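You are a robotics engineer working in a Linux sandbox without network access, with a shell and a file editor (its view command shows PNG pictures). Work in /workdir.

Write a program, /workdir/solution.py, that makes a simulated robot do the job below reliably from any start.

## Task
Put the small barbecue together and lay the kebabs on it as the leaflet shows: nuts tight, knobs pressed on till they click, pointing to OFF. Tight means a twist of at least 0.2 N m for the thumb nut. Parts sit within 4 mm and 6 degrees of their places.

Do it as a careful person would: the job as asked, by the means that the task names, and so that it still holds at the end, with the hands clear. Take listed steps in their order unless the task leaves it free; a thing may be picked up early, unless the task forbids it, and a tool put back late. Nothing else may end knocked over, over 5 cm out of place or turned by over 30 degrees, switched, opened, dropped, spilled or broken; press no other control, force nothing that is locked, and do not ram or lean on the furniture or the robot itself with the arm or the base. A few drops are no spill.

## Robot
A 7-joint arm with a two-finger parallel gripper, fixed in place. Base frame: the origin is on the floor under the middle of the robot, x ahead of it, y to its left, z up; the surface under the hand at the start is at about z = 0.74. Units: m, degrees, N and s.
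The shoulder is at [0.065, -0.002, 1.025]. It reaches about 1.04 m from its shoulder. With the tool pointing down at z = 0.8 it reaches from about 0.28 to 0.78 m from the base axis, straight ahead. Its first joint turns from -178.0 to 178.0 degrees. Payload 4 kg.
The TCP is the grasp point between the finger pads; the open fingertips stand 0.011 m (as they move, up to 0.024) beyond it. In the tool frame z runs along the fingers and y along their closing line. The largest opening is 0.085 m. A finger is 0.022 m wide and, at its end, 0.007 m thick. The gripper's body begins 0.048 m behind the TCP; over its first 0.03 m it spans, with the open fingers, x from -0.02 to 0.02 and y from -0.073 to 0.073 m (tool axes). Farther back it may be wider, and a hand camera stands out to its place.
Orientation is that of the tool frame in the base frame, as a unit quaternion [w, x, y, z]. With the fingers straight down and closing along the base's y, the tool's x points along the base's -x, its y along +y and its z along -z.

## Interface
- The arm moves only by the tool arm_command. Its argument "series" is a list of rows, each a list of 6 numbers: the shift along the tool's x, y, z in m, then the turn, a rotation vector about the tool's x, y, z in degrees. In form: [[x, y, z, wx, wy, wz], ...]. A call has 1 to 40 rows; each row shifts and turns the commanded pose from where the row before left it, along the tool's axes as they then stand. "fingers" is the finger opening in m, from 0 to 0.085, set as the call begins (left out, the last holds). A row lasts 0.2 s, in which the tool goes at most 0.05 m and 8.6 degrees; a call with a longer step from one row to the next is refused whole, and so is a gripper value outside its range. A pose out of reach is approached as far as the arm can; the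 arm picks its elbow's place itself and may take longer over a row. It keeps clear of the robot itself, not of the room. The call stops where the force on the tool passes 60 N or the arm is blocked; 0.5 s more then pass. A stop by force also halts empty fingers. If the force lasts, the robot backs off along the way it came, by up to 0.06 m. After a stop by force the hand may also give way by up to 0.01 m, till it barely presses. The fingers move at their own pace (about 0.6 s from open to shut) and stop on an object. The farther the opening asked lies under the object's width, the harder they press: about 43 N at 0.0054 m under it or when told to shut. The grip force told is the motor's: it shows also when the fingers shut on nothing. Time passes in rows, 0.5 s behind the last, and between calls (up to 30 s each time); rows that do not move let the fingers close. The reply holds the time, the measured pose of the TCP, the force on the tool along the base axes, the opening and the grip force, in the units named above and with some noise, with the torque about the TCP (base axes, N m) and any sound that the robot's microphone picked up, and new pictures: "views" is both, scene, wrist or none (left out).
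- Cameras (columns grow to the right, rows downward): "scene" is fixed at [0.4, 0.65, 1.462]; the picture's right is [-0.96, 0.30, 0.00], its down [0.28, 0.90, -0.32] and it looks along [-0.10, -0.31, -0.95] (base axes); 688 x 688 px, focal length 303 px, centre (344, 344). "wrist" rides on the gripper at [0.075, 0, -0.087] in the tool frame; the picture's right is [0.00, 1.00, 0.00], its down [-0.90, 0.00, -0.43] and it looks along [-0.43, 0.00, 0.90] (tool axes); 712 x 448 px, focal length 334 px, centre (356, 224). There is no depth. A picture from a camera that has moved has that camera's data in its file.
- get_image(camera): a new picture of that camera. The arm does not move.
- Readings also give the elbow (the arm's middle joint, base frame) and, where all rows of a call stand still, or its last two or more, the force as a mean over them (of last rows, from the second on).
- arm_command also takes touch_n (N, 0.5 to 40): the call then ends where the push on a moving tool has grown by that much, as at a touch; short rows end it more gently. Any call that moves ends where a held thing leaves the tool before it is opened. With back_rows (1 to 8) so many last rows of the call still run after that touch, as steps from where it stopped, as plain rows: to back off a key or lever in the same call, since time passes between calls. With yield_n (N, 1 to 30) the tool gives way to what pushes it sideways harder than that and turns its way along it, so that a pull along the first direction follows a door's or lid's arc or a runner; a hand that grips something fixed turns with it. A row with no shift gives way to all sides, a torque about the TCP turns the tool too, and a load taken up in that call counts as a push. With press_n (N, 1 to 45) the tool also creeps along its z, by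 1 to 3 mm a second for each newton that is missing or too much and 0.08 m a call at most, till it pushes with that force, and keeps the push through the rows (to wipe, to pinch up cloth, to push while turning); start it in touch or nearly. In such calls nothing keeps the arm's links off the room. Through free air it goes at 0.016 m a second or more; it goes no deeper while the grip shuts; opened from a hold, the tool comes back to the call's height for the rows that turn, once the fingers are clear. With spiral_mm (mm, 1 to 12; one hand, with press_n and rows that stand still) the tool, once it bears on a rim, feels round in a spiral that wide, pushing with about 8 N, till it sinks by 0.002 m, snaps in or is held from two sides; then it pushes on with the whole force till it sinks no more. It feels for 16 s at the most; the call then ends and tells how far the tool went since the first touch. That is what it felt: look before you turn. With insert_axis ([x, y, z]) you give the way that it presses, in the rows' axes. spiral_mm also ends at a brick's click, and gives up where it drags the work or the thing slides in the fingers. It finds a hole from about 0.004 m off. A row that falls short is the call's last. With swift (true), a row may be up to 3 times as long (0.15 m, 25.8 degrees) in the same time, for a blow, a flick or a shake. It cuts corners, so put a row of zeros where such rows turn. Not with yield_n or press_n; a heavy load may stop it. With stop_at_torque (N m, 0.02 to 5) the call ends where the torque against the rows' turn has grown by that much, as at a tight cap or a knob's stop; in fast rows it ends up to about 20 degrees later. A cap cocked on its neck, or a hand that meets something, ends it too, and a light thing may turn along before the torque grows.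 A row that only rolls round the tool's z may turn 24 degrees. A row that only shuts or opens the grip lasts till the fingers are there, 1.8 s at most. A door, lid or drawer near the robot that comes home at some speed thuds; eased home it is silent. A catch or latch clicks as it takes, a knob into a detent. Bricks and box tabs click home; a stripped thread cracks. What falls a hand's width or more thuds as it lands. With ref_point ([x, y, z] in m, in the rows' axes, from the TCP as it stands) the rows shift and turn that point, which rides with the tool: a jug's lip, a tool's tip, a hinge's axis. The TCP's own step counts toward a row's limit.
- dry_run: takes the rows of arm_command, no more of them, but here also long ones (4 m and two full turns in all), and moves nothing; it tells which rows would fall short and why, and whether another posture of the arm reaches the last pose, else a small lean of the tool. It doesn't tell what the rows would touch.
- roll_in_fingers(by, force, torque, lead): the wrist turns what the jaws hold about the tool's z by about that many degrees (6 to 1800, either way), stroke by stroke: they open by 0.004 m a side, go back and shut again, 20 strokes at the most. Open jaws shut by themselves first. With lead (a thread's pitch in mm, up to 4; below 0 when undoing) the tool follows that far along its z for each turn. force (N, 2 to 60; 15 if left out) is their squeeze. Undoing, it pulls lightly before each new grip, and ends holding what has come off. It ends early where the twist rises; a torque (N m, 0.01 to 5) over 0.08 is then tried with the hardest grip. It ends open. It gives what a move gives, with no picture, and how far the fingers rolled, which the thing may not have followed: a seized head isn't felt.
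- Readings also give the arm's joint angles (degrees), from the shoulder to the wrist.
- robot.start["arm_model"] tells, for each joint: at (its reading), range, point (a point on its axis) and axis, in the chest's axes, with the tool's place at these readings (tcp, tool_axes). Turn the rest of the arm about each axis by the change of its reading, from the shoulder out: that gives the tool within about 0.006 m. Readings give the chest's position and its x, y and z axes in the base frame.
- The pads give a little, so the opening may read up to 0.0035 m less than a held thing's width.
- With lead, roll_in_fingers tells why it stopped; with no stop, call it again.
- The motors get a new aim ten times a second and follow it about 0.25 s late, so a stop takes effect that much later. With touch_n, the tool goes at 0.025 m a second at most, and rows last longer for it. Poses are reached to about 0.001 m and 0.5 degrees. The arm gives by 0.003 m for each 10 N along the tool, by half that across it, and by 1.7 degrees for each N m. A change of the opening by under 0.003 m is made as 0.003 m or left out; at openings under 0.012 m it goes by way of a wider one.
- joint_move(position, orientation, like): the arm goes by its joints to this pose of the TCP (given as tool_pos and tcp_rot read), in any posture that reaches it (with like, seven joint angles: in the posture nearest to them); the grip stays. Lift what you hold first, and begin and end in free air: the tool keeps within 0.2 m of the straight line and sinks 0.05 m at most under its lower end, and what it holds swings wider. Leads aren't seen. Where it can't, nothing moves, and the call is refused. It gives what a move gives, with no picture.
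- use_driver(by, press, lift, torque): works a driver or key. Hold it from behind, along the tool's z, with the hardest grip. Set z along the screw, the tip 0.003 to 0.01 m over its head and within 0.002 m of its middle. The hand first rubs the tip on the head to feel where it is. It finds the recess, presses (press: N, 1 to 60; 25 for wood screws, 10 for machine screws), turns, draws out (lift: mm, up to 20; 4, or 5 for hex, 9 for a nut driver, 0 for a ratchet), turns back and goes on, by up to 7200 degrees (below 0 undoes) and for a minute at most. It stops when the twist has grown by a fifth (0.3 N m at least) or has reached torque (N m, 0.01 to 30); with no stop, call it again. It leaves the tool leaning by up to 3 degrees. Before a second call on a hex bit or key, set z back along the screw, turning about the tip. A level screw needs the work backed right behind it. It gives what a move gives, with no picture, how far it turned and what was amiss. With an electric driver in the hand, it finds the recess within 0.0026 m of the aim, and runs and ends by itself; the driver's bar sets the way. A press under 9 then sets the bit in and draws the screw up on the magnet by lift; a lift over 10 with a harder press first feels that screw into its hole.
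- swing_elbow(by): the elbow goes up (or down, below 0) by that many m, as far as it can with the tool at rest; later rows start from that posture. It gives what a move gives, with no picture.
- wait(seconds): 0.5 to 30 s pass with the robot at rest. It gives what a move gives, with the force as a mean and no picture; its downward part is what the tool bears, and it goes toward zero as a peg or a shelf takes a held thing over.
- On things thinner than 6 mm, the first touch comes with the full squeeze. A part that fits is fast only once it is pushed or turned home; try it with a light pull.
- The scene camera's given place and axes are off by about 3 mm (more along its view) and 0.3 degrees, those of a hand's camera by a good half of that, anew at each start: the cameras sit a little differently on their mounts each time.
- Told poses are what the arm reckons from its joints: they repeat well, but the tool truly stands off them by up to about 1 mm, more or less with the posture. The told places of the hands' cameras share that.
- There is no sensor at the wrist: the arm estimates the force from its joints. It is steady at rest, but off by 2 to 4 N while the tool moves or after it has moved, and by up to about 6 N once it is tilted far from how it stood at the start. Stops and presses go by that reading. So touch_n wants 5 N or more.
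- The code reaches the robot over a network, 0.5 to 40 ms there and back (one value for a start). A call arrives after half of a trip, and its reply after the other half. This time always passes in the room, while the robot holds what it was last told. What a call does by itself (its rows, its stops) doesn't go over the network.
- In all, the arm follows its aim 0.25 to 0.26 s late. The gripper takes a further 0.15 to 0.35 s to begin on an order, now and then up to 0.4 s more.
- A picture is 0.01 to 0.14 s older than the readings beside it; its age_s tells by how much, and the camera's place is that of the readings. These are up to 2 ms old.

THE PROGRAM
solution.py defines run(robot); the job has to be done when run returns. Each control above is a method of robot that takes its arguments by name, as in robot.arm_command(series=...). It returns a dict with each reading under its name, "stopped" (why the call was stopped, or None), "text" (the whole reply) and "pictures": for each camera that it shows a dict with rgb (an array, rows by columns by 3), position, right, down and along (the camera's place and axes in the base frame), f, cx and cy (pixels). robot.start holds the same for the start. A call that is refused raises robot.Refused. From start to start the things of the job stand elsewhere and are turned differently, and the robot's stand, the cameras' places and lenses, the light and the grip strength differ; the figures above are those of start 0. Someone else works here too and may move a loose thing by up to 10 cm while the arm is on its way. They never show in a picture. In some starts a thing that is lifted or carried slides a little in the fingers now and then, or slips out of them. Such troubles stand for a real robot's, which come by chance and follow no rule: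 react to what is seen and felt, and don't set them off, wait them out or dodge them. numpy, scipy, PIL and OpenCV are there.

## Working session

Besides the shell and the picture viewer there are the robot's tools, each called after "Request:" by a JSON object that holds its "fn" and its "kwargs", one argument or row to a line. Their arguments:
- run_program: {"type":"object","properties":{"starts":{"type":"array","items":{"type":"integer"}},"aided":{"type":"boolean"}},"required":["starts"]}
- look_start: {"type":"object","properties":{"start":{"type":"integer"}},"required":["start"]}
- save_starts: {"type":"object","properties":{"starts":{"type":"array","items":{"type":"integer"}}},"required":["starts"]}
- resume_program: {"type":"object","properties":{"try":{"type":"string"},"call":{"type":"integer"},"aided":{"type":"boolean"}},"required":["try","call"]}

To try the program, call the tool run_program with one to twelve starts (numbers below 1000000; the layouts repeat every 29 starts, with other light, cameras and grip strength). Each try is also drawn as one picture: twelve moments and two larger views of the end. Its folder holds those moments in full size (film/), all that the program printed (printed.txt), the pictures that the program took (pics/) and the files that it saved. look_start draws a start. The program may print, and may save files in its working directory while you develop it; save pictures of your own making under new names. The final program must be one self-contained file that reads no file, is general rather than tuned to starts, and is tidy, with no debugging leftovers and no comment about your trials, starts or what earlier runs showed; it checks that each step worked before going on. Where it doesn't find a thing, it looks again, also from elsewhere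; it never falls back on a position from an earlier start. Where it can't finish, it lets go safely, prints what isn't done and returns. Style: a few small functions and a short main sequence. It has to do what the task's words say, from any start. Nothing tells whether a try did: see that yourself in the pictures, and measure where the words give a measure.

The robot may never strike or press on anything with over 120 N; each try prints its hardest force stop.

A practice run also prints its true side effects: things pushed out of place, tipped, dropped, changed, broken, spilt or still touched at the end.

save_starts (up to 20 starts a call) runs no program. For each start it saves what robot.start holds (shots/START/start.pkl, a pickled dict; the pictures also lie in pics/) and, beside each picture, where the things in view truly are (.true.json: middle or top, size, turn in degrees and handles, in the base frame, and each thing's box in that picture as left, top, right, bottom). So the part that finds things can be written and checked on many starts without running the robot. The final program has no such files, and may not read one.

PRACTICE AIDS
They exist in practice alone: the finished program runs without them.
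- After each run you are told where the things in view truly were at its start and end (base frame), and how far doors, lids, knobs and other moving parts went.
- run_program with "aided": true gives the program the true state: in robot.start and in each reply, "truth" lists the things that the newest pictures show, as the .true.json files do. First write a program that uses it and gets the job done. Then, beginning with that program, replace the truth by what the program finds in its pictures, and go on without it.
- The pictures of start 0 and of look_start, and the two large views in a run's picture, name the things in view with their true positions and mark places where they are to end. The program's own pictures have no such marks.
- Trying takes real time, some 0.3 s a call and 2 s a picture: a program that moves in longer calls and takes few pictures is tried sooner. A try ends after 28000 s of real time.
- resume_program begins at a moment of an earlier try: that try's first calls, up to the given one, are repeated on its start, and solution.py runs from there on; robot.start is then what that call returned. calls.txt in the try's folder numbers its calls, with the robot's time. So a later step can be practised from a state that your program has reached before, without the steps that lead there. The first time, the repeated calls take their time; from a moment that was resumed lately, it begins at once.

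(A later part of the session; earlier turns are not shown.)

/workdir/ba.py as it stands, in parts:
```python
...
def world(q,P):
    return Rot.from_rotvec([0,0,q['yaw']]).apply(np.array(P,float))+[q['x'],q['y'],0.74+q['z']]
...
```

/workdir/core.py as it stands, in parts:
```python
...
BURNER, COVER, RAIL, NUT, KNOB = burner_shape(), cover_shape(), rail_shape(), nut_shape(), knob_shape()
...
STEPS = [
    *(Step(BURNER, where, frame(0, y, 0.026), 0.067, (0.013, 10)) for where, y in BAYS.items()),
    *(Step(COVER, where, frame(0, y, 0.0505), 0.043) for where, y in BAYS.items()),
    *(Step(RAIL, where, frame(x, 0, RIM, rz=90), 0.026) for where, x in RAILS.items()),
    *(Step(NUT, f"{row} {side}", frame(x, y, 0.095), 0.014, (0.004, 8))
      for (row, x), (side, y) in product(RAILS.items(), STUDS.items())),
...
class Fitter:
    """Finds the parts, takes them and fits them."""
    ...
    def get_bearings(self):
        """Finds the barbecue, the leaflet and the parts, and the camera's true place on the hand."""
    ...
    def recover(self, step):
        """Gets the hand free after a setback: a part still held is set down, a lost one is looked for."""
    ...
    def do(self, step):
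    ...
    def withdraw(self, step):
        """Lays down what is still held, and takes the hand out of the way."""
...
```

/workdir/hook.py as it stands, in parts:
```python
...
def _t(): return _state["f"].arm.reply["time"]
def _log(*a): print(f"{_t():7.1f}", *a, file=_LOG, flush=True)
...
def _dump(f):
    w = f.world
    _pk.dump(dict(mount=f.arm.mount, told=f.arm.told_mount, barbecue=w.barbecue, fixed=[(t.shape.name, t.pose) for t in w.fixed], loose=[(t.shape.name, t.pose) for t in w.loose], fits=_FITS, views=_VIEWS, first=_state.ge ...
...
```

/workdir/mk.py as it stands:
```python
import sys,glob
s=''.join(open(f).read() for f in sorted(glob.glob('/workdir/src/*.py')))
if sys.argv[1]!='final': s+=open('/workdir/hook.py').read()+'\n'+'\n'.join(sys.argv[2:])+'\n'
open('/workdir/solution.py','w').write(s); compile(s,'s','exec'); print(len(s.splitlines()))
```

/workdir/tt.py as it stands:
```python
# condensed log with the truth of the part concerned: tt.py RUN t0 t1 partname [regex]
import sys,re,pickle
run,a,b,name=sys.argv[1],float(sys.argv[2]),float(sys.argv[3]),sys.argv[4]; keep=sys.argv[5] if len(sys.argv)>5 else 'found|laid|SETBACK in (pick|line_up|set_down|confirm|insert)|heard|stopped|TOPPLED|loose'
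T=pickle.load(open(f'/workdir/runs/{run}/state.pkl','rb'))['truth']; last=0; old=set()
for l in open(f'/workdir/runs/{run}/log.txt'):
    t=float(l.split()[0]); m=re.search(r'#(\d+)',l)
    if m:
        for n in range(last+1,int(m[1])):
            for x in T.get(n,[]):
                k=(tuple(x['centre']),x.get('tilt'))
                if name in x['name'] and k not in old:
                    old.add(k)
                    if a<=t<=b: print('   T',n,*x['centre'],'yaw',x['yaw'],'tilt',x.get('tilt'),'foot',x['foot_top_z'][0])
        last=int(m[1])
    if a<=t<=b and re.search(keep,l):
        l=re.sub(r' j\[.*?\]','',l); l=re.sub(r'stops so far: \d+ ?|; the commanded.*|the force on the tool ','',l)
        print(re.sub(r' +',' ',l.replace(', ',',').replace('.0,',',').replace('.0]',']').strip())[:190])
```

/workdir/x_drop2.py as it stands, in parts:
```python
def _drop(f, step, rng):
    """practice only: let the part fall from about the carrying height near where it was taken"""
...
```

Request:
{"fn": "run_program", "kwargs": {
  "starts": [188,159,127,186],
  "aided": true
}}

```text
start 188: the program ran to its end; ended at 301 s after 153 calls; force stops 0; side effects: none; picture: runs/025_start188/film.png
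truly, at the start (base frame, m): burner tube middle [0.226, 0.385, 0.75], turned -48.0 degrees; flame cover middle [0.391, 0.459, 0.754], turned -73.0 degrees; burner tube middle [0.271, 0.299, 0.75], turned -91.0 degrees; flame cover middle [0.502, 0.407, 0.754], turned -71.0 degrees; skewer rail middle [0.277, 0.628, 0.755], turned 39.0 degrees; skewer rail middle [0.254, 0.484, 0.755], turned -147.0 degrees; lamb kebab middle [0.79, -0.203, 0.756], turned -50.0 degrees; lamb kebab middle [0.724, -0.123, 0.756], turned -50.0 degrees; chicken kebab middle [0.824, -0.242, 0.756], turned -50.0 degrees; chicken kebab middle [0.757, -0.163, 0.756], turned -50.0 degrees; gas knob middle [0.442, -0.157, 0.75], turned -76.0 degrees; gas knob middle [0.551, -0.107, 0.75], turned 124.0 degrees; thumb nut middle [0.365, 0.348, 0.748], turned 63.0 degrees; thumb nut middle [0.303, 0.081, 0.748], turned -124.0 degrees; thumb nut middle [0.723, 0.158, 0.748], turned -69.0 degrees
truly, at the end (base frame, m): burner tube middle [0.226, 0.385, 0.75], turned -48.0 degrees; flame cover middle [0.391, 0.459, 0.754], turned -73.0 degrees; burner tube middle [0.271, 0.299, 0.75], turned -91.0 degrees; flame cover middle [0.502, 0.407, 0.754], turned -71.0 degrees; skewer rail middle [0.277, 0.628, 0.755], turned 39.0 degrees; skewer rail middle [0.254, 0.484, 0.755], turned -147.0 degrees; lamb kebab middle [0.79, -0.203, 0.756], turned -50.0 degrees; lamb kebab middle [0.724, -0.123, 0.756], turned -50.0 degrees; chicken kebab middle [0.824, -0.242, 0.756], turned -50.0 degrees; chicken kebab middle [0.757, -0.163, 0.756], turned -50.0 degrees; gas knob middle [0.442, -0.157, 0.75], turned -76.0 degrees; gas knob middle [0.53, -0.15, 0.75], turned -49.0 degrees; thumb nut middle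 [0.365, 0.348, 0.748], turned 63.0 degrees; thumb nut middle [0.303, 0.081, 0.748], turned -124.0 degrees; thumb nut middle [0.76, 0.04, 0.748], turned 129.0 degrees; thumb nut middle [0.723, 0.158, 0.748], turned -69.0 degrees
it lay cornered and had to be slid into the open
got thumb nut
into corner False
got thumb nut
got gas knob
into corner True
it lay cornered and had to be slid into the open
got gas knob
sim 301.1 real 526 cpu 37 MB 241

start 159: the program ran to its end; ended at 308 s after 155 calls; force stops 0; side effects: none; picture: runs/025_start159/film.png
truly, at the start (base frame, m): burner tube middle [0.226, 0.385, 0.75], turned -48.0 degrees; flame cover middle [0.391, 0.459, 0.754], turned -73.0 degrees; burner tube middle [0.271, 0.299, 0.75], turned -91.0 degrees; flame cover middle [0.502, 0.407, 0.754], turned -71.0 degrees; skewer rail middle [0.277, 0.628, 0.755], turned 39.0 degrees; skewer rail middle [0.254, 0.484, 0.755], turned -147.0 degrees; lamb kebab middle [0.79, -0.203, 0.756], turned -50.0 degrees; lamb kebab middle [0.724, -0.123, 0.756], turned -50.0 degrees; chicken kebab middle [0.824, -0.242, 0.756], turned -50.0 degrees; chicken kebab middle [0.757, -0.163, 0.756], turned -50.0 degrees; gas knob middle [0.442, -0.157, 0.75], turned -76.0 degrees; gas knob middle [0.551, -0.107, 0.75], turned 124.0 degrees; thumb nut middle [0.365, 0.348, 0.748], turned 63.0 degrees; thumb nut middle [0.303, 0.081, 0.748], turned -124.0 degrees; thumb nut middle [0.443, -0.042, 0.748], turned -156.0 degrees; thumb nut middle [0.723, 0.158, 0.748], turned -69.0 degrees
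truly, at the end (base frame, m): burner tube middle [0.226, 0.385, 0.75], turned -48.0 degrees; flame cover middle [0.391, 0.459, 0.754], turned -73.0 degrees; burner tube middle [0.271, 0.299, 0.75], turned -91.0 degrees; flame cover middle [0.502, 0.407, 0.754], turned -71.0 degrees; skewer rail middle [0.277, 0.628, 0.755], turned 39.0 degrees; skewer rail middle [0.254, 0.484, 0.755], turned -147.0 degrees; lamb kebab middle [0.79, -0.203, 0.756], turned -50.0 degrees; lamb kebab middle [0.724, -0.123, 0.756], turned -50.0 degrees; chicken kebab middle [0.824, -0.242, 0.756], turned -50.0 degrees; chicken kebab middle [0.757, -0.163, 0.756], turned -50.0 degrees; gas knob middle [0.442, -0.157, 0.75], turned -76.0 degrees; gas knob middle [0.54, -0.12, 0.75], turned -137.0 degrees; thumb nut middle [0.365, 0.348, 0.748], turned 63.0 degrees; thumb nut middle [0.303, 0.081, 0.748], turned -124.0 degrees; thumb nut middle [0.76, 0.04, 0.748], turned 125.0 degrees; thumb nut middle [0.723, 0.158, 0.748], turned -69.0 degrees
it lay cornered and had to be slid into the open
got thumb nut
into corner False
got thumb nut
got gas knob
into corner True
it lay cornered and had to be slid into the open
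got gas knob
sim 308.4 real 532 cpu 38 MB 241

start 127: the program ran to its end; ended at 296 s after 151 calls; force stops 0; side effects: none; picture: runs/025_start127/film.png
truly, at the start (base frame, m): burner tube middle [0.402, 0.149, 0.75], turned -89.0 degrees; flame cover middle [0.612, 0.111, 0.754], turned -86.0 degrees; burner tube middle [0.394, 0.068, 0.75], turned -96.0 degrees; flame cover middle [0.727, -0.043, 0.754], turned 15.0 degrees; skewer rail middle [0.618, 0.347, 0.755], turned 168.0 degrees; skewer rail middle [0.614, 0.246, 0.755], turned 2.0 degrees; lamb kebab middle [0.599, -0.558, 0.756], turned -72.0 degrees; lamb kebab middle [0.567, -0.459, 0.756], turned -72.0 degrees; chicken kebab middle [0.615, -0.608, 0.756], turned -72.0 degrees; chicken kebab middle [0.583, -0.509, 0.756], turned -72.0 degrees; gas knob middle [0.386, -0.365, 0.75], turned -42.0 degrees; gas knob middle [0.721, -0.278, 0.75], turned -150.0 degrees; thumb nut middle [0.407, -0.02, 0.748], turned -64.0 degrees; thumb nut middle [0.443, -0.35, 0.748], turned 177.0 degrees; thumb nut middle [0.36, -0.182, 0.748], turned -123.0 degrees; thumb nut middle [0.715, -0.209, 0.748], turned 146.0 degrees
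truly, at the end (base frame, m): burner tube middle [0.402, 0.149, 0.75], turned -89.0 degrees; flame cover middle [0.612, 0.111, 0.754], turned -86.0 degrees; burner tube middle [0.394, 0.068, 0.75], turned -96.0 degrees; flame cover middle [0.727, -0.043, 0.754], turned 15.0 degrees; skewer rail middle [0.618, 0.347, 0.755], turned 168.0 degrees; skewer rail middle [0.614, 0.246, 0.755], turned 2.0 degrees; lamb kebab middle [0.599, -0.558, 0.756], turned -72.0 degrees; lamb kebab middle [0.567, -0.459, 0.756], turned -72.0 degrees; chicken kebab middle [0.615, -0.608, 0.756], turned -72.0 degrees; chicken kebab middle [0.583, -0.509, 0.756], turned -72.0 degrees; gas knob middle [0.35, 0.44, 0.75], turned -13.0 degrees; gas knob middle [0.721, -0.278, 0.75], turned -150.0 degrees; thumb nut middle [0.402, 0.24, 0.748], turned 108.0 degrees; thumb nut middle [0.445, -0.362, 0.748], turned -176.0 degrees; thumb nut middle [0.36, -0.182, 0.748], turned -123.0 degrees; thumb nut middle [0.715, -0.209, 0.748], turned 146.0 degrees
it is no longer where it was
got thumb nut
into corner False
got thumb nut
got gas knob
into corner True
got gas knob
sim 296.3 real 497 cpu 36 MB 244

start 186: the program ran to its end; ended at 318 s after 152 calls; force stops 0; side effects: none; picture: runs/025_start186/film.png
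truly, at the start (base frame, m): burner tube middle [0.628, 0.078, 0.75], turned -127.0 degrees; flame cover middle [0.791, -0.038, 0.754], turned -132.0 degrees; burner tube middle [0.632, 0.007, 0.75], turned -129.0 degrees; flame cover middle [0.852, -0.18, 0.754], turned 51.0 degrees; skewer rail middle [0.831, 0.186, 0.755], turned -69.0 degrees; skewer rail middle [0.738, 0.09, 0.755], turned -38.0 degrees; lamb kebab middle [0.254, -0.554, 0.756], turned -127.0 degrees; lamb kebab middle [0.317, -0.472, 0.756], turned -127.0 degrees; chicken kebab middle [0.222, -0.596, 0.756], turned -127.0 degrees; chicken kebab middle [0.285, -0.513, 0.756], turned -127.0 degrees; gas knob middle [0.259, -0.306, 0.75], turned 87.0 degrees; gas knob middle [0.448, -0.463, 0.75], turned -159.0 degrees; thumb nut middle [0.525, -0.055, 0.748], turned 140.0 degrees; thumb nut middle [0.647, -0.094, 0.748], turned -20.0 degrees; thumb nut middle [0.542, -0.479, 0.748], turned 130.0 degrees; thumb nut middle [0.723, -0.301, 0.748], turned -29.0 degrees
truly, at the end (base frame, m): burner tube middle [0.628, 0.078, 0.75], turned -127.0 degrees; flame cover middle [0.791, -0.038, 0.754], turned -132.0 degrees; burner tube middle [0.632, 0.007, 0.75], turned -129.0 degrees; flame cover middle [0.852, -0.18, 0.754], turned 51.0 degrees; skewer rail middle [0.831, 0.186, 0.755], turned -69.0 degrees; skewer rail middle [0.738, 0.09, 0.755], turned -38.0 degrees; lamb kebab middle [0.254, -0.554, 0.756], turned -127.0 degrees; lamb kebab middle [0.317, -0.472, 0.756], turned -127.0 degrees; chicken kebab middle [0.222, -0.596, 0.756], turned -127.0 degrees; chicken kebab middle [0.285, -0.513, 0.756], turned -127.0 degrees; gas knob middle [0.301, -0.31, 0.75], turned -126.0 degrees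; gas knob middle [0.448, -0.463, 0.75], turned -159.0 degrees; thumb nut middle [0.72, 0.21, 0.748], turned -178.0 degrees; thumb nut middle [0.542, -0.479, 0.748], turned 130.0 degrees; thumb nut middle [0.723, -0.301, 0.748], turned -29.0 degrees; kebab tray middle [0.27, -0.534, 0.746], turned -127.0 degrees
got thumb nut
into corner False
got thumb nut
it is no longer where it was
got gas knob
into corner True
it lay cornered and had to be slid into the open
got gas knob
sim 318.5 real 529 cpu 40 MB 245
```

```bash
cd /workdir && python3 tt.py 025_start188 40 130 nut 'press_n|touch_n|found|SETBACK in pick' | cut -c1-170; python3 tt.py 025_start188 200 300 knob 'press_n|found|SETBACK in pick'| cut -c1-170
```

```text
72.5 #31 arm_ 9 {'touch_n': 7} p[0.4453,-0.0451,0.7798] F[-0.5,-1.4,2.2] g0.0/32.8 stopped in row 8: changed by as much as was asked
76.6 #32 arm_ 18 {'press_n': 7} p[0.4634,-0.0897,0.78] F[0.4,3.4,8] g0.0/31.2
76.6 SETBACK in pick it lay cornered and had to be slid into the open
   T 36 0.461 -0.086 0.748 yaw -155.0 tilt 0 foot 0.74
87.9 found thumb nut [460.9,-87.3,740,0,0,0] grasp [-0,0,27,-0,-0,20] 0.0
91.0 found thumb nut [461.3,-87,740,0,0,0] grasp [-0,0,27,-0,-0,20] 0.0
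98.8 #46 arm_ 8 {'touch_n': 10} p[0.4618,-0.0871,0.7663] F[1.8,-0.2,2.2] g0.0336/0.0
   T 49 0.46 -0.087 0.768 yaw -155.0 tilt 0 foot 0.76
106.5 #52 arm_ 7 {'touch_n': 8} p[0.4585,-0.0759,0.7665] F[0.6,0.4,7] g0.026/40.5
128.0 found thumb nut [458.2,-77.3,738.6,0,0,0.4] grasp [-0,0,27,-0,-0,20] 0.0
   T 61 0.458 -0.076 0.748 yaw -155.0 tilt 0 foot 0.74
129.6 found thumb nut [458.4,-77.2,738.6,0,0,0.4] grasp [-0,0,27,-0,-0,20] 0.0
   T 103 0.457 -0.076 0.75 yaw -80.0 tilt 0 foot 0.74
220.2 #108 arm_ 17 {'press_n': 7} p[0.4667,-0.0341,0.7856] F[0.9,-3.3,6] g0.0/31.1
   T 112 0.468 -0.032 0.75 yaw -80.0 tilt 0 foot 0.74
253.5 #126 arm_ 18 {'press_n': 7} p[0.4511,-0.0796,0.7848] F[3.9,2.3,7.3] g0.0/30.5
253.5 SETBACK in pick it lay cornered and had to be slid into the open
   T 130 0.449 -0.076 0.75 yaw -80.0 tilt 0 foot 0.74
264.3 found gas knob [449.7,-76.3,740,0,0,9.9] grasp [-0,0,26.6,-0,-0,10] 0.0
268.1 found gas knob [450,-76.3,740,0,0,10.2] grasp [-0,0,26.6,-0,-0,10] 0.0
   T 145 0.449 -0.075 0.77 yaw -80.0 tilt 0 foot 0.759
```

```bash
cd /workdir && cp -r src src_025 && cat > x_drop3.py <<'EOF'
def _run(robot):
    key = int(robot.start["pictures"]["wrist"]["rgb"].sum())
    f = Fitter(robot); f.get_bearings(); rng = np.random.default_rng(key)
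    early = key % 3 == 0; print("early" if early else "late")
    for i, step in enumerate(STEPS[:6] if early else STEPS):
        try:
            try:
                if early or i >= 6: _drop(f, step, rng)
            except Setback as e: print("drop:", e); f.recover(step)
            f.do(step)
        except (Setback, DeadEnd) as e:
            print("DEAD", _t(), step.where, step.shape.name, e); _log("DEAD"); f.withdraw(step); _dump(f); f.world.upset.discard(step.shape)
            if step.shape is RAIL: return
EOF
python3 mk.py dev "$(cat x_topple.py)" "$(cat x_drop2.py)" "$(cat x_drop3.py)" '_state["limit"]=4500'
```

```text
2056
```

Request:
{"fn": "run_program", "kwargs": {
  "starts": [157,158,159,160,161,162,163,164,168,170],
  "aided": true
}}

```text
start 157: the program ran to its end; ended at 1367 s after 823 calls; force stops 0; side effects: none; picture: runs/026_start157/film.png
truly, at the start (base frame, m): burner tube middle [0.628, 0.078, 0.75], turned -127.0 degrees; flame cover middle [0.791, -0.038, 0.754], turned -132.0 degrees; burner tube middle [0.632, 0.007, 0.75], turned -129.0 degrees; flame cover middle [0.852, -0.18, 0.754], turned 51.0 degrees; skewer rail middle [0.831, 0.186, 0.755], turned -69.0 degrees; skewer rail middle [0.738, 0.09, 0.755], turned -38.0 degrees; lamb kebab middle [0.254, -0.554, 0.756], turned -127.0 degrees; lamb kebab middle [0.317, -0.472, 0.756], turned -127.0 degrees; chicken kebab middle [0.222, -0.596, 0.756], turned -127.0 degrees; chicken kebab middle [0.285, -0.513, 0.756], turned -127.0 degrees; gas knob middle [0.259, -0.306, 0.75], turned 87.0 degrees; gas knob middle [0.448, -0.463, 0.75], turned -159.0 degrees; thumb nut middle [0.542, -0.479, 0.748], turned 130.0 degrees; thumb nut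 middle [0.723, -0.301, 0.748], turned -29.0 degrees; kebab tray middle [0.27, -0.534, 0.746], turned -127.0 degrees
truly, at the end (base frame, m): flame cover middle [0.59, -0.207, 0.804], turned -128.0 degrees; flame cover middle [0.514, -0.303, 0.804], turned 52.0 degrees; skewer rail middle [0.478, -0.198, 0.84], turned 52.0 degrees; skewer rail middle [0.625, -0.313, 0.84], turned 52.0 degrees; lamb kebab middle [0.194, -0.568, 0.779], turned -139.0 degrees; lamb kebab middle [0.571, -0.175, 0.844], turned -129.0 degrees; chicken kebab middle [0.221, -0.597, 0.756], turned -127.0 degrees; chicken kebab middle [0.509, -0.253, 0.844], turned -128.0 degrees; gas knob middle [0.405, -0.218, 0.793], turned -128.0 degrees; gas knob middle [0.482, -0.121, 0.793], turned -128.0 degrees; thumb nut middle [0.393, -0.306, 0.843], turned 72.0 degrees; thumb nut middle [0.564, -0.089, 0.843], turned 27.0 degrees; thumb nut middle [0.71, -0.204, 0.843], turned -177.0 degrees; thumb nut middle [0.54, -0.421, 0.843], turned -173.0 degrees; kebab tray middle [0.27, -0.534, 0.746], turned -127.0 degrees; leaflet middle [0.771, -0.525, 0.873], turned -128.0 degrees
late
flame cover, right: it is not seen in the jaws
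flame cover, right: it slipped out of the jaws
skewer rail, front: stopped in row 17: the held thing left the tool; the commanded pose is now the measured one
drop: it slipped out of the jaws
thumb nut, front right: it lay cornered and had to be slid into the open
DEAD 1164.0 inner left lamb kebab no lamb kebab is found that the hand can take
drop: it slipped out of the jaws
DEAD 1364.5 outer right chicken kebab no chicken kebab is found that the hand can take
sim 1367.3 real 2348 cpu 114 MB 308

start 158: the program ran to its end; ended at 637 s after 374 calls; force stops 0; side effects: none; picture: runs/026_start158/film.png
truly, at the start (base frame, m): burner tube middle [0.392, 0.239, 0.75], turned -97.0 degrees; flame cover middle [0.71, -0.036, 0.754], turned -173.0 degrees; burner tube middle [0.378, 0.14, 0.75], turned -49.0 degrees; flame cover middle [0.613, 0.153, 0.754], turned -100.0 degrees; skewer rail middle [0.581, 0.43, 0.755], turned -168.0 degrees; skewer rail middle [0.646, 0.301, 0.755], turned 13.0 degrees; lamb kebab middle [0.492, -0.531, 0.756], turned -101.0 degrees; lamb kebab middle [0.511, -0.429, 0.756], turned -101.0 degrees; chicken kebab middle [0.483, -0.583, 0.756], turned -101.0 degrees; chicken kebab middle [0.502, -0.48, 0.756], turned -101.0 degrees; gas knob middle [0.734, -0.28, 0.75], turned 157.0 degrees; gas knob middle [0.603, -0.316, 0.75], turned -140.0 degrees; thumb nut middle [0.311, -0.108, 0.748], turned -55.0 degrees; thumb nut middle [0.425, 0.328, 0.748], turned -136.0 degrees; thumb nut middle [0.67, -0.18, 0.748], turned 107.0 degrees; thumb nut middle [0.355, -0.238, 0.748], turned 108.0 degrees
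truly, at the end (base frame, m): burner tube middle [0.525, -0.139, 0.776], turned 92.0 degrees; flame cover middle [0.523, -0.015, 0.804], turned -88.0 degrees; flame cover middle [0.525, -0.139, 0.804], turned -89.0 degrees; skewer rail middle [0.431, -0.079, 0.84], turned 92.0 degrees; skewer rail middle [0.616, -0.075, 0.84], turned -88.0 degrees; lamb kebab middle [0.492, -0.531, 0.756], turned -101.0 degrees; lamb kebab middle [0.511, -0.429, 0.756], turned -101.0 degrees; chicken kebab middle [0.483, -0.583, 0.756], turned -101.0 degrees; chicken kebab middle [0.502, -0.48, 0.756], turned -101.0 degrees; gas knob middle [0.734, -0.28, 0.75], turned 157.0 degrees; gas knob middle [0.603, -0.316, 0.75], turned -140.0 degrees; thumb nut middle [0.311, -0.108, 0.748], turned -55.0 degrees; thumb nut middle [0.67, -0.18, 0.748], turned 107.0 degrees; thumb nut middle [0.355, -0.238, 0.748], turned 108.0 degrees
early
sim 637.3 real 1148 cpu 38 MB 255

start 159: the program ran to its end; ended at 581 s after 383 calls; force stops 0; side effects: none; picture: runs/026_start159/film.png
truly, at the start (base frame, m): burner tube middle [0.226, 0.385, 0.75], turned -48.0 degrees; flame cover middle [0.391, 0.459, 0.754], turned -73.0 degrees; burner tube middle [0.271, 0.299, 0.75], turned -91.0 degrees; flame cover middle [0.502, 0.407, 0.754], turned -71.0 degrees; skewer rail middle [0.277, 0.628, 0.755], turned 39.0 degrees; skewer rail middle [0.254, 0.484, 0.755], turned -147.0 degrees; lamb kebab middle [0.79, -0.203, 0.756], turned -50.0 degrees; lamb kebab middle [0.724, -0.123, 0.756], turned -50.0 degrees; chicken kebab middle [0.824, -0.242, 0.756], turned -50.0 degrees; chicken kebab middle [0.757, -0.163, 0.756], turned -50.0 degrees; gas knob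 middle [0.442, -0.157, 0.75], turned -76.0 degrees; gas knob middle [0.551, -0.107, 0.75], turned 124.0 degrees; thumb nut middle [0.365, 0.348, 0.748], turned 63.0 degrees; thumb nut middle [0.303, 0.081, 0.748], turned -124.0 degrees; thumb nut middle [0.443, -0.042, 0.748], turned -156.0 degrees; thumb nut middle [0.723, 0.158, 0.748], turned -69.0 degrees
truly, at the end (base frame, m): flame cover middle [0.537, 0.097, 0.804], turned -59.0 degrees; burner tube middle [0.536, 0.096, 0.776], turned -59.0 degrees; flame cover middle [0.472, 0.202, 0.804], turned -59.0 degrees; skewer rail middle [0.585, 0.197, 0.84], turned -60.0 degrees; skewer rail middle [0.425, 0.101, 0.84], turned 120.0 degrees; lamb kebab middle [0.79, -0.203, 0.756], turned -50.0 degrees; lamb kebab middle [0.724, -0.123, 0.756], turned -50.0 degrees; chicken kebab middle [0.824, -0.242, 0.756], turned -50.0 degrees; chicken kebab middle [0.757, -0.163, 0.756], turned -50.0 degrees; gas knob middle [0.442, -0.157, 0.75], turned -76.0 degrees; thumb nut middle [0.365, 0.348, 0.748], turned 63.0 degrees; thumb nut middle [0.303, 0.081, 0.748], turned -124.0 degrees; thumb nut middle [0.723, 0.158, 0.748], turned -69.0 degrees
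early
flame cover, left: stopped in row 4: the held thing left the tool; the commanded pose is now the measured one
flame cover, left: it slipped out of the jaws
flame cover, left: it is no longer where it was
sim 580.8 real 1086 cpu 48 MB 254

start 160: the program ran to its end; ended at 2800 s after 1358 calls; force stops 0; side effects: sg nut1 on the floor; sg nut2 on the floor; picture: runs/026_start160/film.png
truly, at the start (base frame, m): burner tube middle [0.046, 0.493, 0.75], turned -44.0 degrees; flame cover middle [0.231, 0.634, 0.754], turned -50.0 degrees; burner tube middle [0.114, 0.446, 0.75], turned -70.0 degrees; flame cover middle [0.277, 0.548, 0.754], turned 134.0 degrees; skewer rail middle [-0.014, 0.742, 0.755], turned 86.0 degrees; skewer rail middle [0.13, 0.652, 0.755], turned 38.0 degrees; lamb kebab middle [0.703, 0.098, 0.756], turned -43.0 degrees; lamb kebab middle [0.627, 0.169, 0.756], turned -43.0 degrees; chicken kebab middle [0.741, 0.063, 0.756], turned -43.0 degrees; chicken kebab middle [0.665, 0.134, 0.756], turned -43.0 degrees; gas knob middle [0.376, 0.091, 0.75], turned 127.0 degrees; gas knob middle [0.45, 0.123, 0.75], turned -130.0 degrees; thumb nut middle [0.12, 0.343, 0.748], turned 101.0 degrees; thumb nut middle [0.18, 0.262, 0.748], turned -85.0 degrees; thumb nut middle [0.438, 0.04, 0.748], turned 33.0 degrees; thumb nut middle [0.873, 0.049, 0.748], turned 117.0 degrees
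truly, at the end (base frame, m): flame cover middle [0.347, 0.402, 0.804], turned -47.0 degrees; flame cover middle [0.432, 0.311, 0.804], turned 133.0 degrees; skewer rail middle [0.322, 0.292, 0.84], turned 133.0 degrees; skewer rail middle [0.458, 0.419, 0.84], turned 133.0 degrees; lamb kebab middle [0.703, 0.098, 0.756], turned -43.0 degrees; lamb kebab middle [0.627, 0.169, 0.756], turned -43.0 degrees; chicken kebab middle [0.741, 0.063, 0.756], turned -43.0 degrees; chicken kebab middle [0.665, 0.134, 0.756], turned -43.0 degrees; gas knob middle [0.376, 0.091, 0.75], turned 127.0 degrees; gas knob middle [0.45, 0.123, 0.75], turned -130.0 degrees; thumb nut middle [0.363, 0.52, 0.843], turned 85.0 degrees; thumb nut middle [1.333, 0.032, 0.008], turned 84.0 degrees; thumb nut middle [0.552, 0.319, 0.843], turned -170.0 degrees; kebab tray middle [0.684, 0.116, 0.746], turned -43.0 degrees
late
burner tube, left: it is no longer where it was
flame cover, right: stopped in row 5: the held thing left the tool; the commanded pose is now the measured one
drop: the fingers met something on their way down
thumb nut, front left: it slipped out of the jaws
thumb nut, front left: it is no longer where it was
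DEAD 2254.5 front left thumb nut no grip on the thumb nut suits its seat
thumb nut, front right: the jaws did not get it
thumb nut, front right: it is no longer where it was
thumb nut, front right: the fingers met something on their way down
ll
    if _tm.time() - _T0 > _state.get("limit", 4500): raise TimeoutError
                                                     ^^^^^^^^^^^^^^^^^^
TimeoutError

sim 2800.4 real 4500 cpu 299 MB 283

start 161: the program ran to its end; ended at 552 s after 327 calls; force stops 0; side effects: none; picture: runs/026_start161/film.png
truly, at the start (base frame, m): burner tube middle [0.537, 0.29, 0.75], turned -110.0 degrees; flame cover middle [0.611, 0.201, 0.754], turned -105.0 degrees; burner tube middle [0.406, 0.228, 0.75], turned -85.0 degrees; flame cover middle [0.59, 0.116, 0.754], turned -94.0 degrees; skewer rail middle [0.527, 0.364, 0.755], turned -12.0 degrees; skewer rail middle [0.523, 0.483, 0.755], turned -40.0 degrees; lamb kebab middle [0.386, -0.45, 0.756], turned -99.0 degrees; lamb kebab middle [0.403, -0.348, 0.756], turned -99.0 degrees; chicken kebab middle [0.378, -0.502, 0.756], turned -99.0 degrees; chicken kebab middle [0.395, -0.399, 0.756], turned -99.0 degrees; gas knob middle [0.255, -0.153, 0.75], turned -16.0 degrees; gas knob middle [0.276, -0.047, 0.75], turned 24.0 degrees; thumb nut middle [0.367, 0.146, 0.748], turned -72.0 degrees; thumb nut middle [0.319, 0.065, 0.748], turned 134.0 degrees; thumb nut middle [0.293, 0.016, 0.748], turned -118.0 degrees; thumb nut middle [0.661, -0.14, 0.748], turned -80.0 degrees
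truly, at the end (base frame, m): burner tube middle [0.495, -0.037, 0.776], turned -104.0 degrees; flame cover middle [0.495, -0.037, 0.804], turned -104.0 degrees; flame cover middle [0.467, -0.157, 0.804], turned -103.0 degrees; skewer rail middle [0.57, -0.119, 0.84], turned 77.0 degrees; skewer rail middle [0.39, -0.075, 0.84], turned 77.0 degrees; lamb kebab middle [0.386, -0.45, 0.756], turned -99.0 degrees; lamb kebab middle [0.403, -0.348, 0.756], turned -99.0 degrees; chicken kebab middle [0.378, -0.502, 0.756], turned -99.0 degrees; chicken kebab middle [0.395, -0.399, 0.756], turned -99.0 degrees; gas knob middle [0.255, -0.153, 0.75], turned -16.0 degrees; gas knob middle [0.276, -0.047, 0.75], turned 24.0 degrees; thumb nut middle [0.367, 0.146, 0.748], turned -72.0 degrees; thumb nut middle [0.319, 0.065, 0.748], turned 134.0 degrees; thumb nut middle [0.293, 0.016, 0.748], turned -118.0 degrees; thumb nut middle [0.661, -0.14, 0.748], turned -80.0 degrees; kebab tray middle [0.391, -0.425, 0.746], turned -99.0 degrees
early
sim 552.4 real 1024 cpu 38 MB 253

start 162: the program ran to its end; ended at 877 s after 507 calls; force stops 0; side effects: none; picture: runs/026_start162/film.png
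truly, at the start (base frame, m): burner tube middle [0.122, 0.464, 0.75], turned -39.0 degrees; flame cover middle [0.278, 0.564, 0.754], turned -42.0 degrees; burner tube middle [0.192, 0.341, 0.75], turned 40.0 degrees; flame cover middle [0.356, 0.509, 0.754], turned -46.0 degrees; skewer rail middle [0.112, 0.666, 0.755], turned 51.0 degrees; skewer rail middle [0.148, 0.567, 0.755], turned 46.0 degrees; lamb kebab middle [0.751, -0.031, 0.756], turned -45.0 degrees; lamb kebab middle [0.677, 0.042, 0.756], turned -45.0 degrees; chicken kebab middle [0.788, -0.067, 0.756], turned -45.0 degrees; chicken kebab middle [0.714, 0.005, 0.756], turned -45.0 degrees; gas knob middle [0.448, 0.069, 0.75], turned 71.0 degrees; gas knob middle [0.506, 0.008, 0.75], turned 141.0 degrees; thumb nut middle [0.229, 0.375, 0.748], turned -177.0 degrees; thumb nut middle [0.184, 0.259, 0.748], turned 5.0 degrees; thumb nut middle [0.706, 0.271, 0.748], turned 39.0 degrees; thumb nut middle [0.575, 0.418, 0.748], turned 72.0 degrees
truly, at the end (base frame, m): burner tube middle [0.502, 0.255, 0.776], turned -47.0 degrees; flame cover middle [0.419, 0.346, 0.804], turned -47.0 degrees; burner tube middle [0.417, 0.346, 0.776], turned -47.0 degrees; flame cover middle [0.502, 0.256, 0.804], turned -47.0 degrees; skewer rail middle [0.528, 0.363, 0.84], turned -47.0 degrees; skewer rail middle [0.393, 0.237, 0.84], turned -47.0 degrees; lamb kebab middle [0.751, -0.031, 0.756], turned -45.0 degrees; lamb kebab middle [0.677, 0.042, 0.756], turned -45.0 degrees; chicken kebab middle [0.788, -0.067, 0.756], turned -45.0 degrees; chicken kebab middle [0.714, 0.005, 0.756], turned -45.0 degrees; gas knob middle [0.448, 0.069, 0.75], turned 71.0 degrees; gas knob middle [0.506, 0.008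, 0.75], turned 141.0 degrees; thumb nut middle [0.229, 0.375, 0.748], turned -177.0 degrees; thumb nut middle [0.184, 0.259, 0.748], turned 5.0 degrees; thumb nut middle [0.706, 0.271, 0.748], turned 39.0 degrees; thumb nut middle [0.575, 0.418, 0.748], turned 72.0 degrees
early
burner tube, left: it does not go into its seat
flame cover, right: it is no longer where it was
sim 877.1 real 1509 cpu 49 MB 253

start 163: the program ran to its end; ended at 968 s after 526 calls; force stops 0; side effects: none; picture: runs/026_start163/film.png
truly, at the start (base frame, m): burner tube middle [0.037, 0.598, 0.75], turned -42.0 degrees; flame cover middle [0.299, 0.658, 0.754], turned -25.0 degrees; burner tube middle [0.189, 0.49, 0.75], turned -42.0 degrees; flame cover middle [0.475, 0.585, 0.754], turned -136.0 degrees; skewer rail middle [0.018, 0.699, 0.755], turned 59.0 degrees; skewer rail middle [0.122, 0.596, 0.755], turned 48.0 degrees; lamb kebab middle [0.754, 0.051, 0.756], turned -62.0 degrees; lamb kebab middle [0.706, 0.143, 0.756], turned -62.0 degrees; chicken kebab middle [0.778, 0.005, 0.756], turned -62.0 degrees; chicken kebab middle [0.73, 0.097, 0.756], turned -62.0 degrees; gas knob middle [0.658, 0.275, 0.75], turned 52.0 degrees; gas knob middle [0.344, 0.203, 0.75], turned 106.0 degrees; thumb nut middle [0.162, 0.37, 0.748], turned -176.0 degrees; thumb nut middle [0.251, 0.296, 0.748], turned -56.0 degrees; thumb nut middle [0.686, 0.396, 0.748], turned 152.0 degrees; thumb nut middle [0.475, 0.14, 0.748], turned -124.0 degrees
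truly, at the end (base frame, m): flame cover middle [0.407, 0.416, 0.804], turned -44.0 degrees; burner tube middle [0.494, 0.328, 0.776], turned -44.0 degrees; flame cover middle [0.498, 0.653, 0.752], turned 35.0 degrees; skewer rail middle [0.516, 0.439, 0.84], turned -44.0 degrees; skewer rail middle [0.385, 0.306, 0.84], turned -44.0 degrees; lamb kebab middle [0.754, 0.051, 0.756], turned -62.0 degrees; lamb kebab middle [0.706, 0.143, 0.756], turned -62.0 degrees; chicken kebab middle [0.778, 0.005, 0.756], turned -62.0 degrees; chicken kebab middle [0.73, 0.097, 0.756], turned -62.0 degrees; gas knob middle [0.344, 0.203, 0.75], turned 106.0 degrees; thumb nut middle [0.162, 0.37, 0.748], turned -176.0 degrees; thumb nut middle [0.251, 0.296, 0.748], turned -56.0 degrees; thumb nut middle [0.686, 0.396, 0.748], turned 152.0 degrees
early
flame cover, right: it lay cornered and had to be slid into the open
flame cover, right: it lay cornered and had to be slid into the open
flame cover, right: it lay cornered and had to be slid into the open
flame cover, right: it lay cornered and had to be slid into the open
flame cover, right: it lay cornered and had to be slid into the open
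flame cover, right: it lay cornered and had to be slid into the open
flame cover, right: it lay cornered and had to be slid into the open
flame cover, right: it lay cornered and had to be slid into the open
DEAD 810.4 right flame cover the right flame cover could not be fitted
sim 968.3 real 1551 cpu 68 MB 252

start 164: the program ran to its end; ended at 1341 s after 835 calls; force stops 0; side effects: sg nut1 on the floor; picture: runs/026_start164/film.png
truly, at the start (base frame, m): burner tube middle [0.61, 0.399, 0.75], turned 83.0 degrees; flame cover middle [0.568, 0.496, 0.754], turned -76.0 degrees; burner tube middle [0.372, 0.408, 0.75], turned -82.0 degrees; flame cover middle [0.398, 0.659, 0.754], turned 109.0 degrees; skewer rail middle [0.438, 0.588, 0.755], turned 14.0 degrees; skewer rail middle [0.505, 0.538, 0.755], turned 14.0 degrees; lamb kebab middle [0.663, -0.286, 0.756], turned -73.0 degrees; lamb kebab middle [0.632, -0.187, 0.756], turned -73.0 degrees; chicken kebab middle [0.679, -0.336, 0.756], turned -73.0 degrees; chicken kebab middle [0.648, -0.236, 0.756], turned -73.0 degrees; gas knob middle [0.425, -0.035, 0.75], turned -71.0 degrees; gas knob middle [0.524, -0.054, 0.75], turned -149.0 degrees; thumb nut middle [0.489, 0.416, 0.748], turned 59.0 degrees; thumb nut middle [0.294, 0.481, 0.748], turned 87.0 degrees; thumb nut middle [0.747, 0.176, 0.748], turned -103.0 degrees; thumb nut middle [0.437, -0.084, 0.748], turned 92.0 degrees
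truly, at the end (base frame, m): flame cover middle [0.603, 0.106, 0.804], turned -76.0 degrees; flame cover middle [0.573, 0.227, 0.804], turned 104.0 degrees; skewer rail middle [0.497, 0.144, 0.84], turned 104.0 degrees; skewer rail middle [0.678, 0.189, 0.84], turned 104.0 degrees; lamb kebab middle [0.614, -0.321, 0.759], turned -67.0 degrees; lamb kebab middle [0.538, 0.231, 0.844], turned -76.0 degrees; chicken kebab middle [0.678, -0.335, 0.756], turned -72.0 degrees; chicken kebab middle [0.559, 0.135, 0.844], turned -76.0 degrees; gas knob middle [0.468, 0.073, 0.793], turned -76.0 degrees; gas knob middle [0.439, 0.194, 0.793], turned -75.0 degrees; thumb nut middle [0.645, 0.323, 0.843], turned 71.0 degrees; thumb nut middle [0.711, 0.054, 0.843], turned -148.0 degrees; thumb nut middle [0.464, 0.278, 0.843], turned -117.0 degrees; kebab tray middle [0.655, -0.261, 0.746], turned -73.0 degrees
late
DEAD 639.1 front right thumb nut no thumb nut is found that the hand can take
DEAD 1133.1 inner left lamb kebab no lamb kebab is found that the hand can take
DEAD 1338.7 outer right chicken kebab no chicken kebab is found that the hand can take
sim 1341.3 real 2289 cpu 108 MB 298

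start 168: the program ran to its end; ended at 1537 s after 907 calls; force stops 0; side effects: none; picture: runs/026_start168/film.png
truly, at the start (base frame, m): burner tube middle [0.448, 0.242, 0.75], turned -122.0 degrees; flame cover middle [0.659, 0.276, 0.754], turned -87.0 degrees; burner tube middle [0.638, 0.513, 0.75], turned 102.0 degrees; flame cover middle [0.708, 0.178, 0.754], turned -102.0 degrees; skewer rail middle [0.548, 0.404, 0.755], turned -1.0 degrees; skewer rail middle [0.685, 0.359, 0.755], turned 177.0 degrees; lamb kebab middle [0.607, -0.495, 0.756], turned -71.0 degrees; lamb kebab middle [0.573, -0.396, 0.756], turned -71.0 degrees; chicken kebab middle [0.624, -0.544, 0.756], turned -71.0 degrees; chicken kebab middle [0.59, -0.446, 0.756], turned -71.0 degrees; gas knob middle [0.407, -0.091, 0.75], turned -75.0 degrees; gas knob middle [0.474, -0.242, 0.75], turned 101.0 degrees; thumb nut middle [0.383, -0.036, 0.748], turned -50.0 degrees; thumb nut middle [0.411, 0.047, 0.748], turned -177.0 degrees; thumb nut middle [0.411, -0.188, 0.748], turned 66.0 degrees; thumb nut middle [0.618, -0.267, 0.748], turned -110.0 degrees
truly, at the end (base frame, m): flame cover middle [0.604, 0.02, 0.804], turned -91.0 degrees; burner tube middle [0.602, -0.104, 0.776], turned 89.0 degrees; flame cover middle [0.602, -0.103, 0.804], turned -91.0 degrees; skewer rail middle [0.695, -0.042, 0.84], turned -91.0 degrees; skewer rail middle [0.509, -0.041, 0.84], turned 89.0 degrees; lamb kebab middle [0.568, -0.016, 0.844], turned -90.0 degrees; lamb kebab middle [0.57, 0.034, 0.844], turned -91.0 degrees; chicken kebab middle [0.566, -0.116, 0.844], turned -91.0 degrees; chicken kebab middle [0.568, -0.066, 0.844], turned -91.0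 degrees; gas knob middle [0.465, 0.022, 0.793], turned -91.0 degrees; gas knob middle [0.463, -0.102, 0.793], turned -91.0 degrees; thumb nut middle [0.161, -0.04, 0.054], turned -62.0 degrees; thumb nut middle [0.694, -0.181, 0.843], turned 124.0 degrees; thumb nut middle [0.697, 0.095, 0.843], turned 66.0 degrees; thumb nut middle [0.511, 0.097, 0.843], turned 99.0 degrees; kebab tray middle [0.599, -0.47, 0.746], turned -71.0 degrees
late
thumb nut, back right: it is no longer where it was
DEAD 834.1 front right thumb nut no thumb nut is found that the hand can take
sim 1537.5 real 3161 cpu 142 MB 316

start 170: the program ran to its end; ended at 1750 s after 1102 calls; force stops 0; side effects: sg knob0 on the floor; sg nut1 on the floor; picture: runs/026_start170/film.png
truly, at the start (base frame, m): burner tube middle [0.119, 0.533, 0.75], turned 153.0 degrees; flame cover middle [0.223, 0.697, 0.754], turned -50.0 degrees; burner tube middle [-0.013, 0.808, 0.75], turned 123.0 degrees; flame cover middle [0.309, 0.646, 0.754], turned -53.0 degrees; skewer rail middle [0.08, 0.74, 0.755], turned 38.0 degrees; skewer rail middle [0.138, 0.71, 0.755], turned 35.0 degrees; lamb kebab middle [0.703, 0.08, 0.756], turned -60.0 degrees; lamb kebab middle [0.651, 0.17, 0.756], turned -60.0 degrees; chicken kebab middle [0.729, 0.035, 0.756], turned -60.0 degrees; chicken kebab middle [0.677, 0.125, 0.756], turned -60.0 degrees; gas knob middle [0.233, 0.291, 0.75], turned -47.0 degrees; gas knob middle [0.559, 0.446, 0.75], turned 36.0 degrees; thumb nut middle [0.178, 0.358, 0.748], turned -140.0 degrees; thumb nut middle [0.128, 0.402, 0.748], turned -152.0 degrees; thumb nut middle [0.615, 0.409, 0.748], turned 115.0 degrees; thumb nut middle [0.603, 0.262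, 0.748], turned 13.0 degrees
truly, at the end (base frame, m): flame cover middle [0.357, 0.46, 0.804], turned -50.0 degrees; flame cover middle [0.437, 0.365, 0.804], turned -50.0 degrees; skewer rail middle [0.326, 0.352, 0.84], turned 130.0 degrees; skewer rail middle [0.469, 0.472, 0.84], turned 130.0 degrees; lamb kebab middle [0.324, 0.448, 0.847], turned 40.0 degrees; lamb kebab middle [0.358, 0.411, 0.847], turned 40.0 degrees; chicken kebab middle [0.419, 0.333, 0.844], turned -50.0 degrees; chicken kebab middle [0.387, 0.371, 0.844], turned -50.0 degrees; gas knob middle [-0.613, 0.414, 0.016], turned 100.0 degrees; gas knob middle [0.559, 0.446, 0.75], turned 36.0 degrees; thumb nut middle [0.557, 0.366, 0.843], turned -111.0 degrees; thumb nut middle [0.379, 0.578, 0.843], turned 153.0 degrees; thumb nut middle [0.237, 0.458, 0.843], turned 28.0 degrees; kebab tray middle [0.69, 0.103, 0.746], turned -60.0 degrees
late
flame cover, right: it slipped out of the jaws
skewer rail, front: stopped in row 5: the held thing left the tool; the commanded pose is now the measured one
DEAD 881.0 front right thumb nut no thumb nut is found that the hand can take
gas knob, left: the fingers met something on their way down
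gas knob, left: the fingers met something on their way down
gas knob, left: the fingers met something on their way down
gas knob, left: the fingers met something on their way down
gas knob, left: the fingers met something on their way down
gas knob, left: the fingers met something on their way down
gas knob, left: the fingers met something on their way down
gas knob, left: the fingers met something on their way down
DEAD 1101.0 left gas knob the left gas knob could not be fitted
drop: the fingers met something on their way down
gas knob, right: the fingers met something on their way down
gas knob, right: the fingers met something on their way down
gas knob, right: the fingers met something on their way down
gas knob, right: the fingers met something on their way down
gas knob, right: the fingers met something on their way down
gas knob, right: the fingers met something on their way down
gas knob, right: the fingers met something on their way down
gas knob, right: the fingers met something on their way down
DEAD 1296.8 right gas knob the right gas knob could not be fitted
lamb kebab, outer left: it does not go into its seat
sim 1749.7 real 2956 cpu 224 MB 319
```

```bash
cd /workdir && python3 mk.py final && cat runs/0{14,15,16,17,18,19,20,21,22,24}*/printed.txt 2>/dev/null | grep -E "slipped|left the tool|not seen in the jaws" | sed 's/,.*//' | sort | uniq -c; python3 tt.py 026_start170 881 1010 knob | cut -c1-170 | head -30
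```

```text
1887
     10 burner tube
      1 drop: stopped in row 5: the held thing left the tool; the commanded pose is now the measured one
      1 drop: stopped in row 7: the held thing left the tool; the commanded pose is now the measured one
     12 flame cover
      8 gas knob
      2 lamb kebab
      5 skewer rail
     10 thumb nut
      1 topple failed burner tube 270 it is not seen in the jaws
883.7 found gas knob [232.1,290.6,740,0,0,45.7] grasp [0,0,26.6,-0,0,-10] 0.0
888.1 found gas knob [232.4,290.7,740,0,0,43.1] grasp [0,0,26.6,-0,0,0] 0.0
   T 513 0.233 0.291 0.771 yaw -47.0 tilt 0 foot 0.76
905.8 #515 arm_ 5 {'fingers': 0.0466} p[0.242,0.3075,0.8637] F[-2.9,1.3,-0.9] g0.0464/0.2 heard: thud,thud,thud
   T 520 -0.613 0.414 0.016 yaw 100.0 tilt 100 foot -0.005
924.9 found gas knob [557.7,446.4,740,0,0,125.3] grasp [0,1.3,27.4,-4.7,-4.7,-89.9] 0.5
933.2 found gas knob [558.2,445.6,740,0,0,125] grasp [0,1.3,27.4,-4.7,-4.7,-89.9] 0.5
942.2 #537 arm_ 7 {'touch_n': 10} p[0.5572,0.4455,0.7771] F[-1.8,-0.4,-0.1] g0.0416/0.0 stopped in row 7: changed by as much as was asked
942.2 SETBACK in pick the fingers met something on their way down
951.8 loose [('gas knob',[558.2,446.3,740,0,0,125.2])]
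951.8 found gas knob [558.2,446.3,740,0,0,125.2] grasp [0,1.3,27.4,-4.7,-4.7,-89.9] 0.5
954.3 found gas knob [558.2,445.9,740,0,0,125.4] grasp [0,1.3,27.4,-4.7,-4.7,-89.9] 0.5
965.5 #554 arm_ 8 {'touch_n': 10} p[0.5578,0.4457,0.7769] F[-1.9,1.3,0.1] g0.0408/0.1 stopped in row 8: changed by as much as was asked
965.5 SETBACK in pick the fingers met something on their way down
975.1 loose [('gas knob',[558.2,446.1,740,0,0,124.7])]
975.1 found gas knob [558.2,446.1,740,0,0,124.7] grasp [0,1.3,27.4,-4.7,-4.7,-89.9] 0.5
977.8 found gas knob [558.3,445.7,740,0,0,125.5] grasp [0,1.3,27.4,-4.7,-4.7,-89.9] 0.5
987.9 #570 arm_ 7 {'touch_n': 10} p[0.5583,0.4455,0.7768] F[-2.1,-0.1,0.4] g0.0416/0.0 stopped in row 7: changed by as much as was asked
987.9 SETBACK in pick the fingers met something on their way down
997.0 loose [('gas knob',[558.2,446.2,740,0,0,125.2])]
997.0 found gas knob [558.2,446.2,740,0,0,125.2] grasp [0,1.3,27.4,-4.7,-4.7,-89.9] 0.5
999.7 found gas knob [558.2,446,740,0,0,125.2] grasp [0,1.3,27.4,-4.7,-4.7,-89.9] 0.5
1009.0 #585 arm_ 8 {'touch_n': 10} p[0.5571,0.4455,0.7768] F[-1.3,0.6,-0.1] g0.0408/0.0 stopped in row 8: changed by as much as was asked
1009.0 SETBACK in pick the fingers met something on their way down
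```

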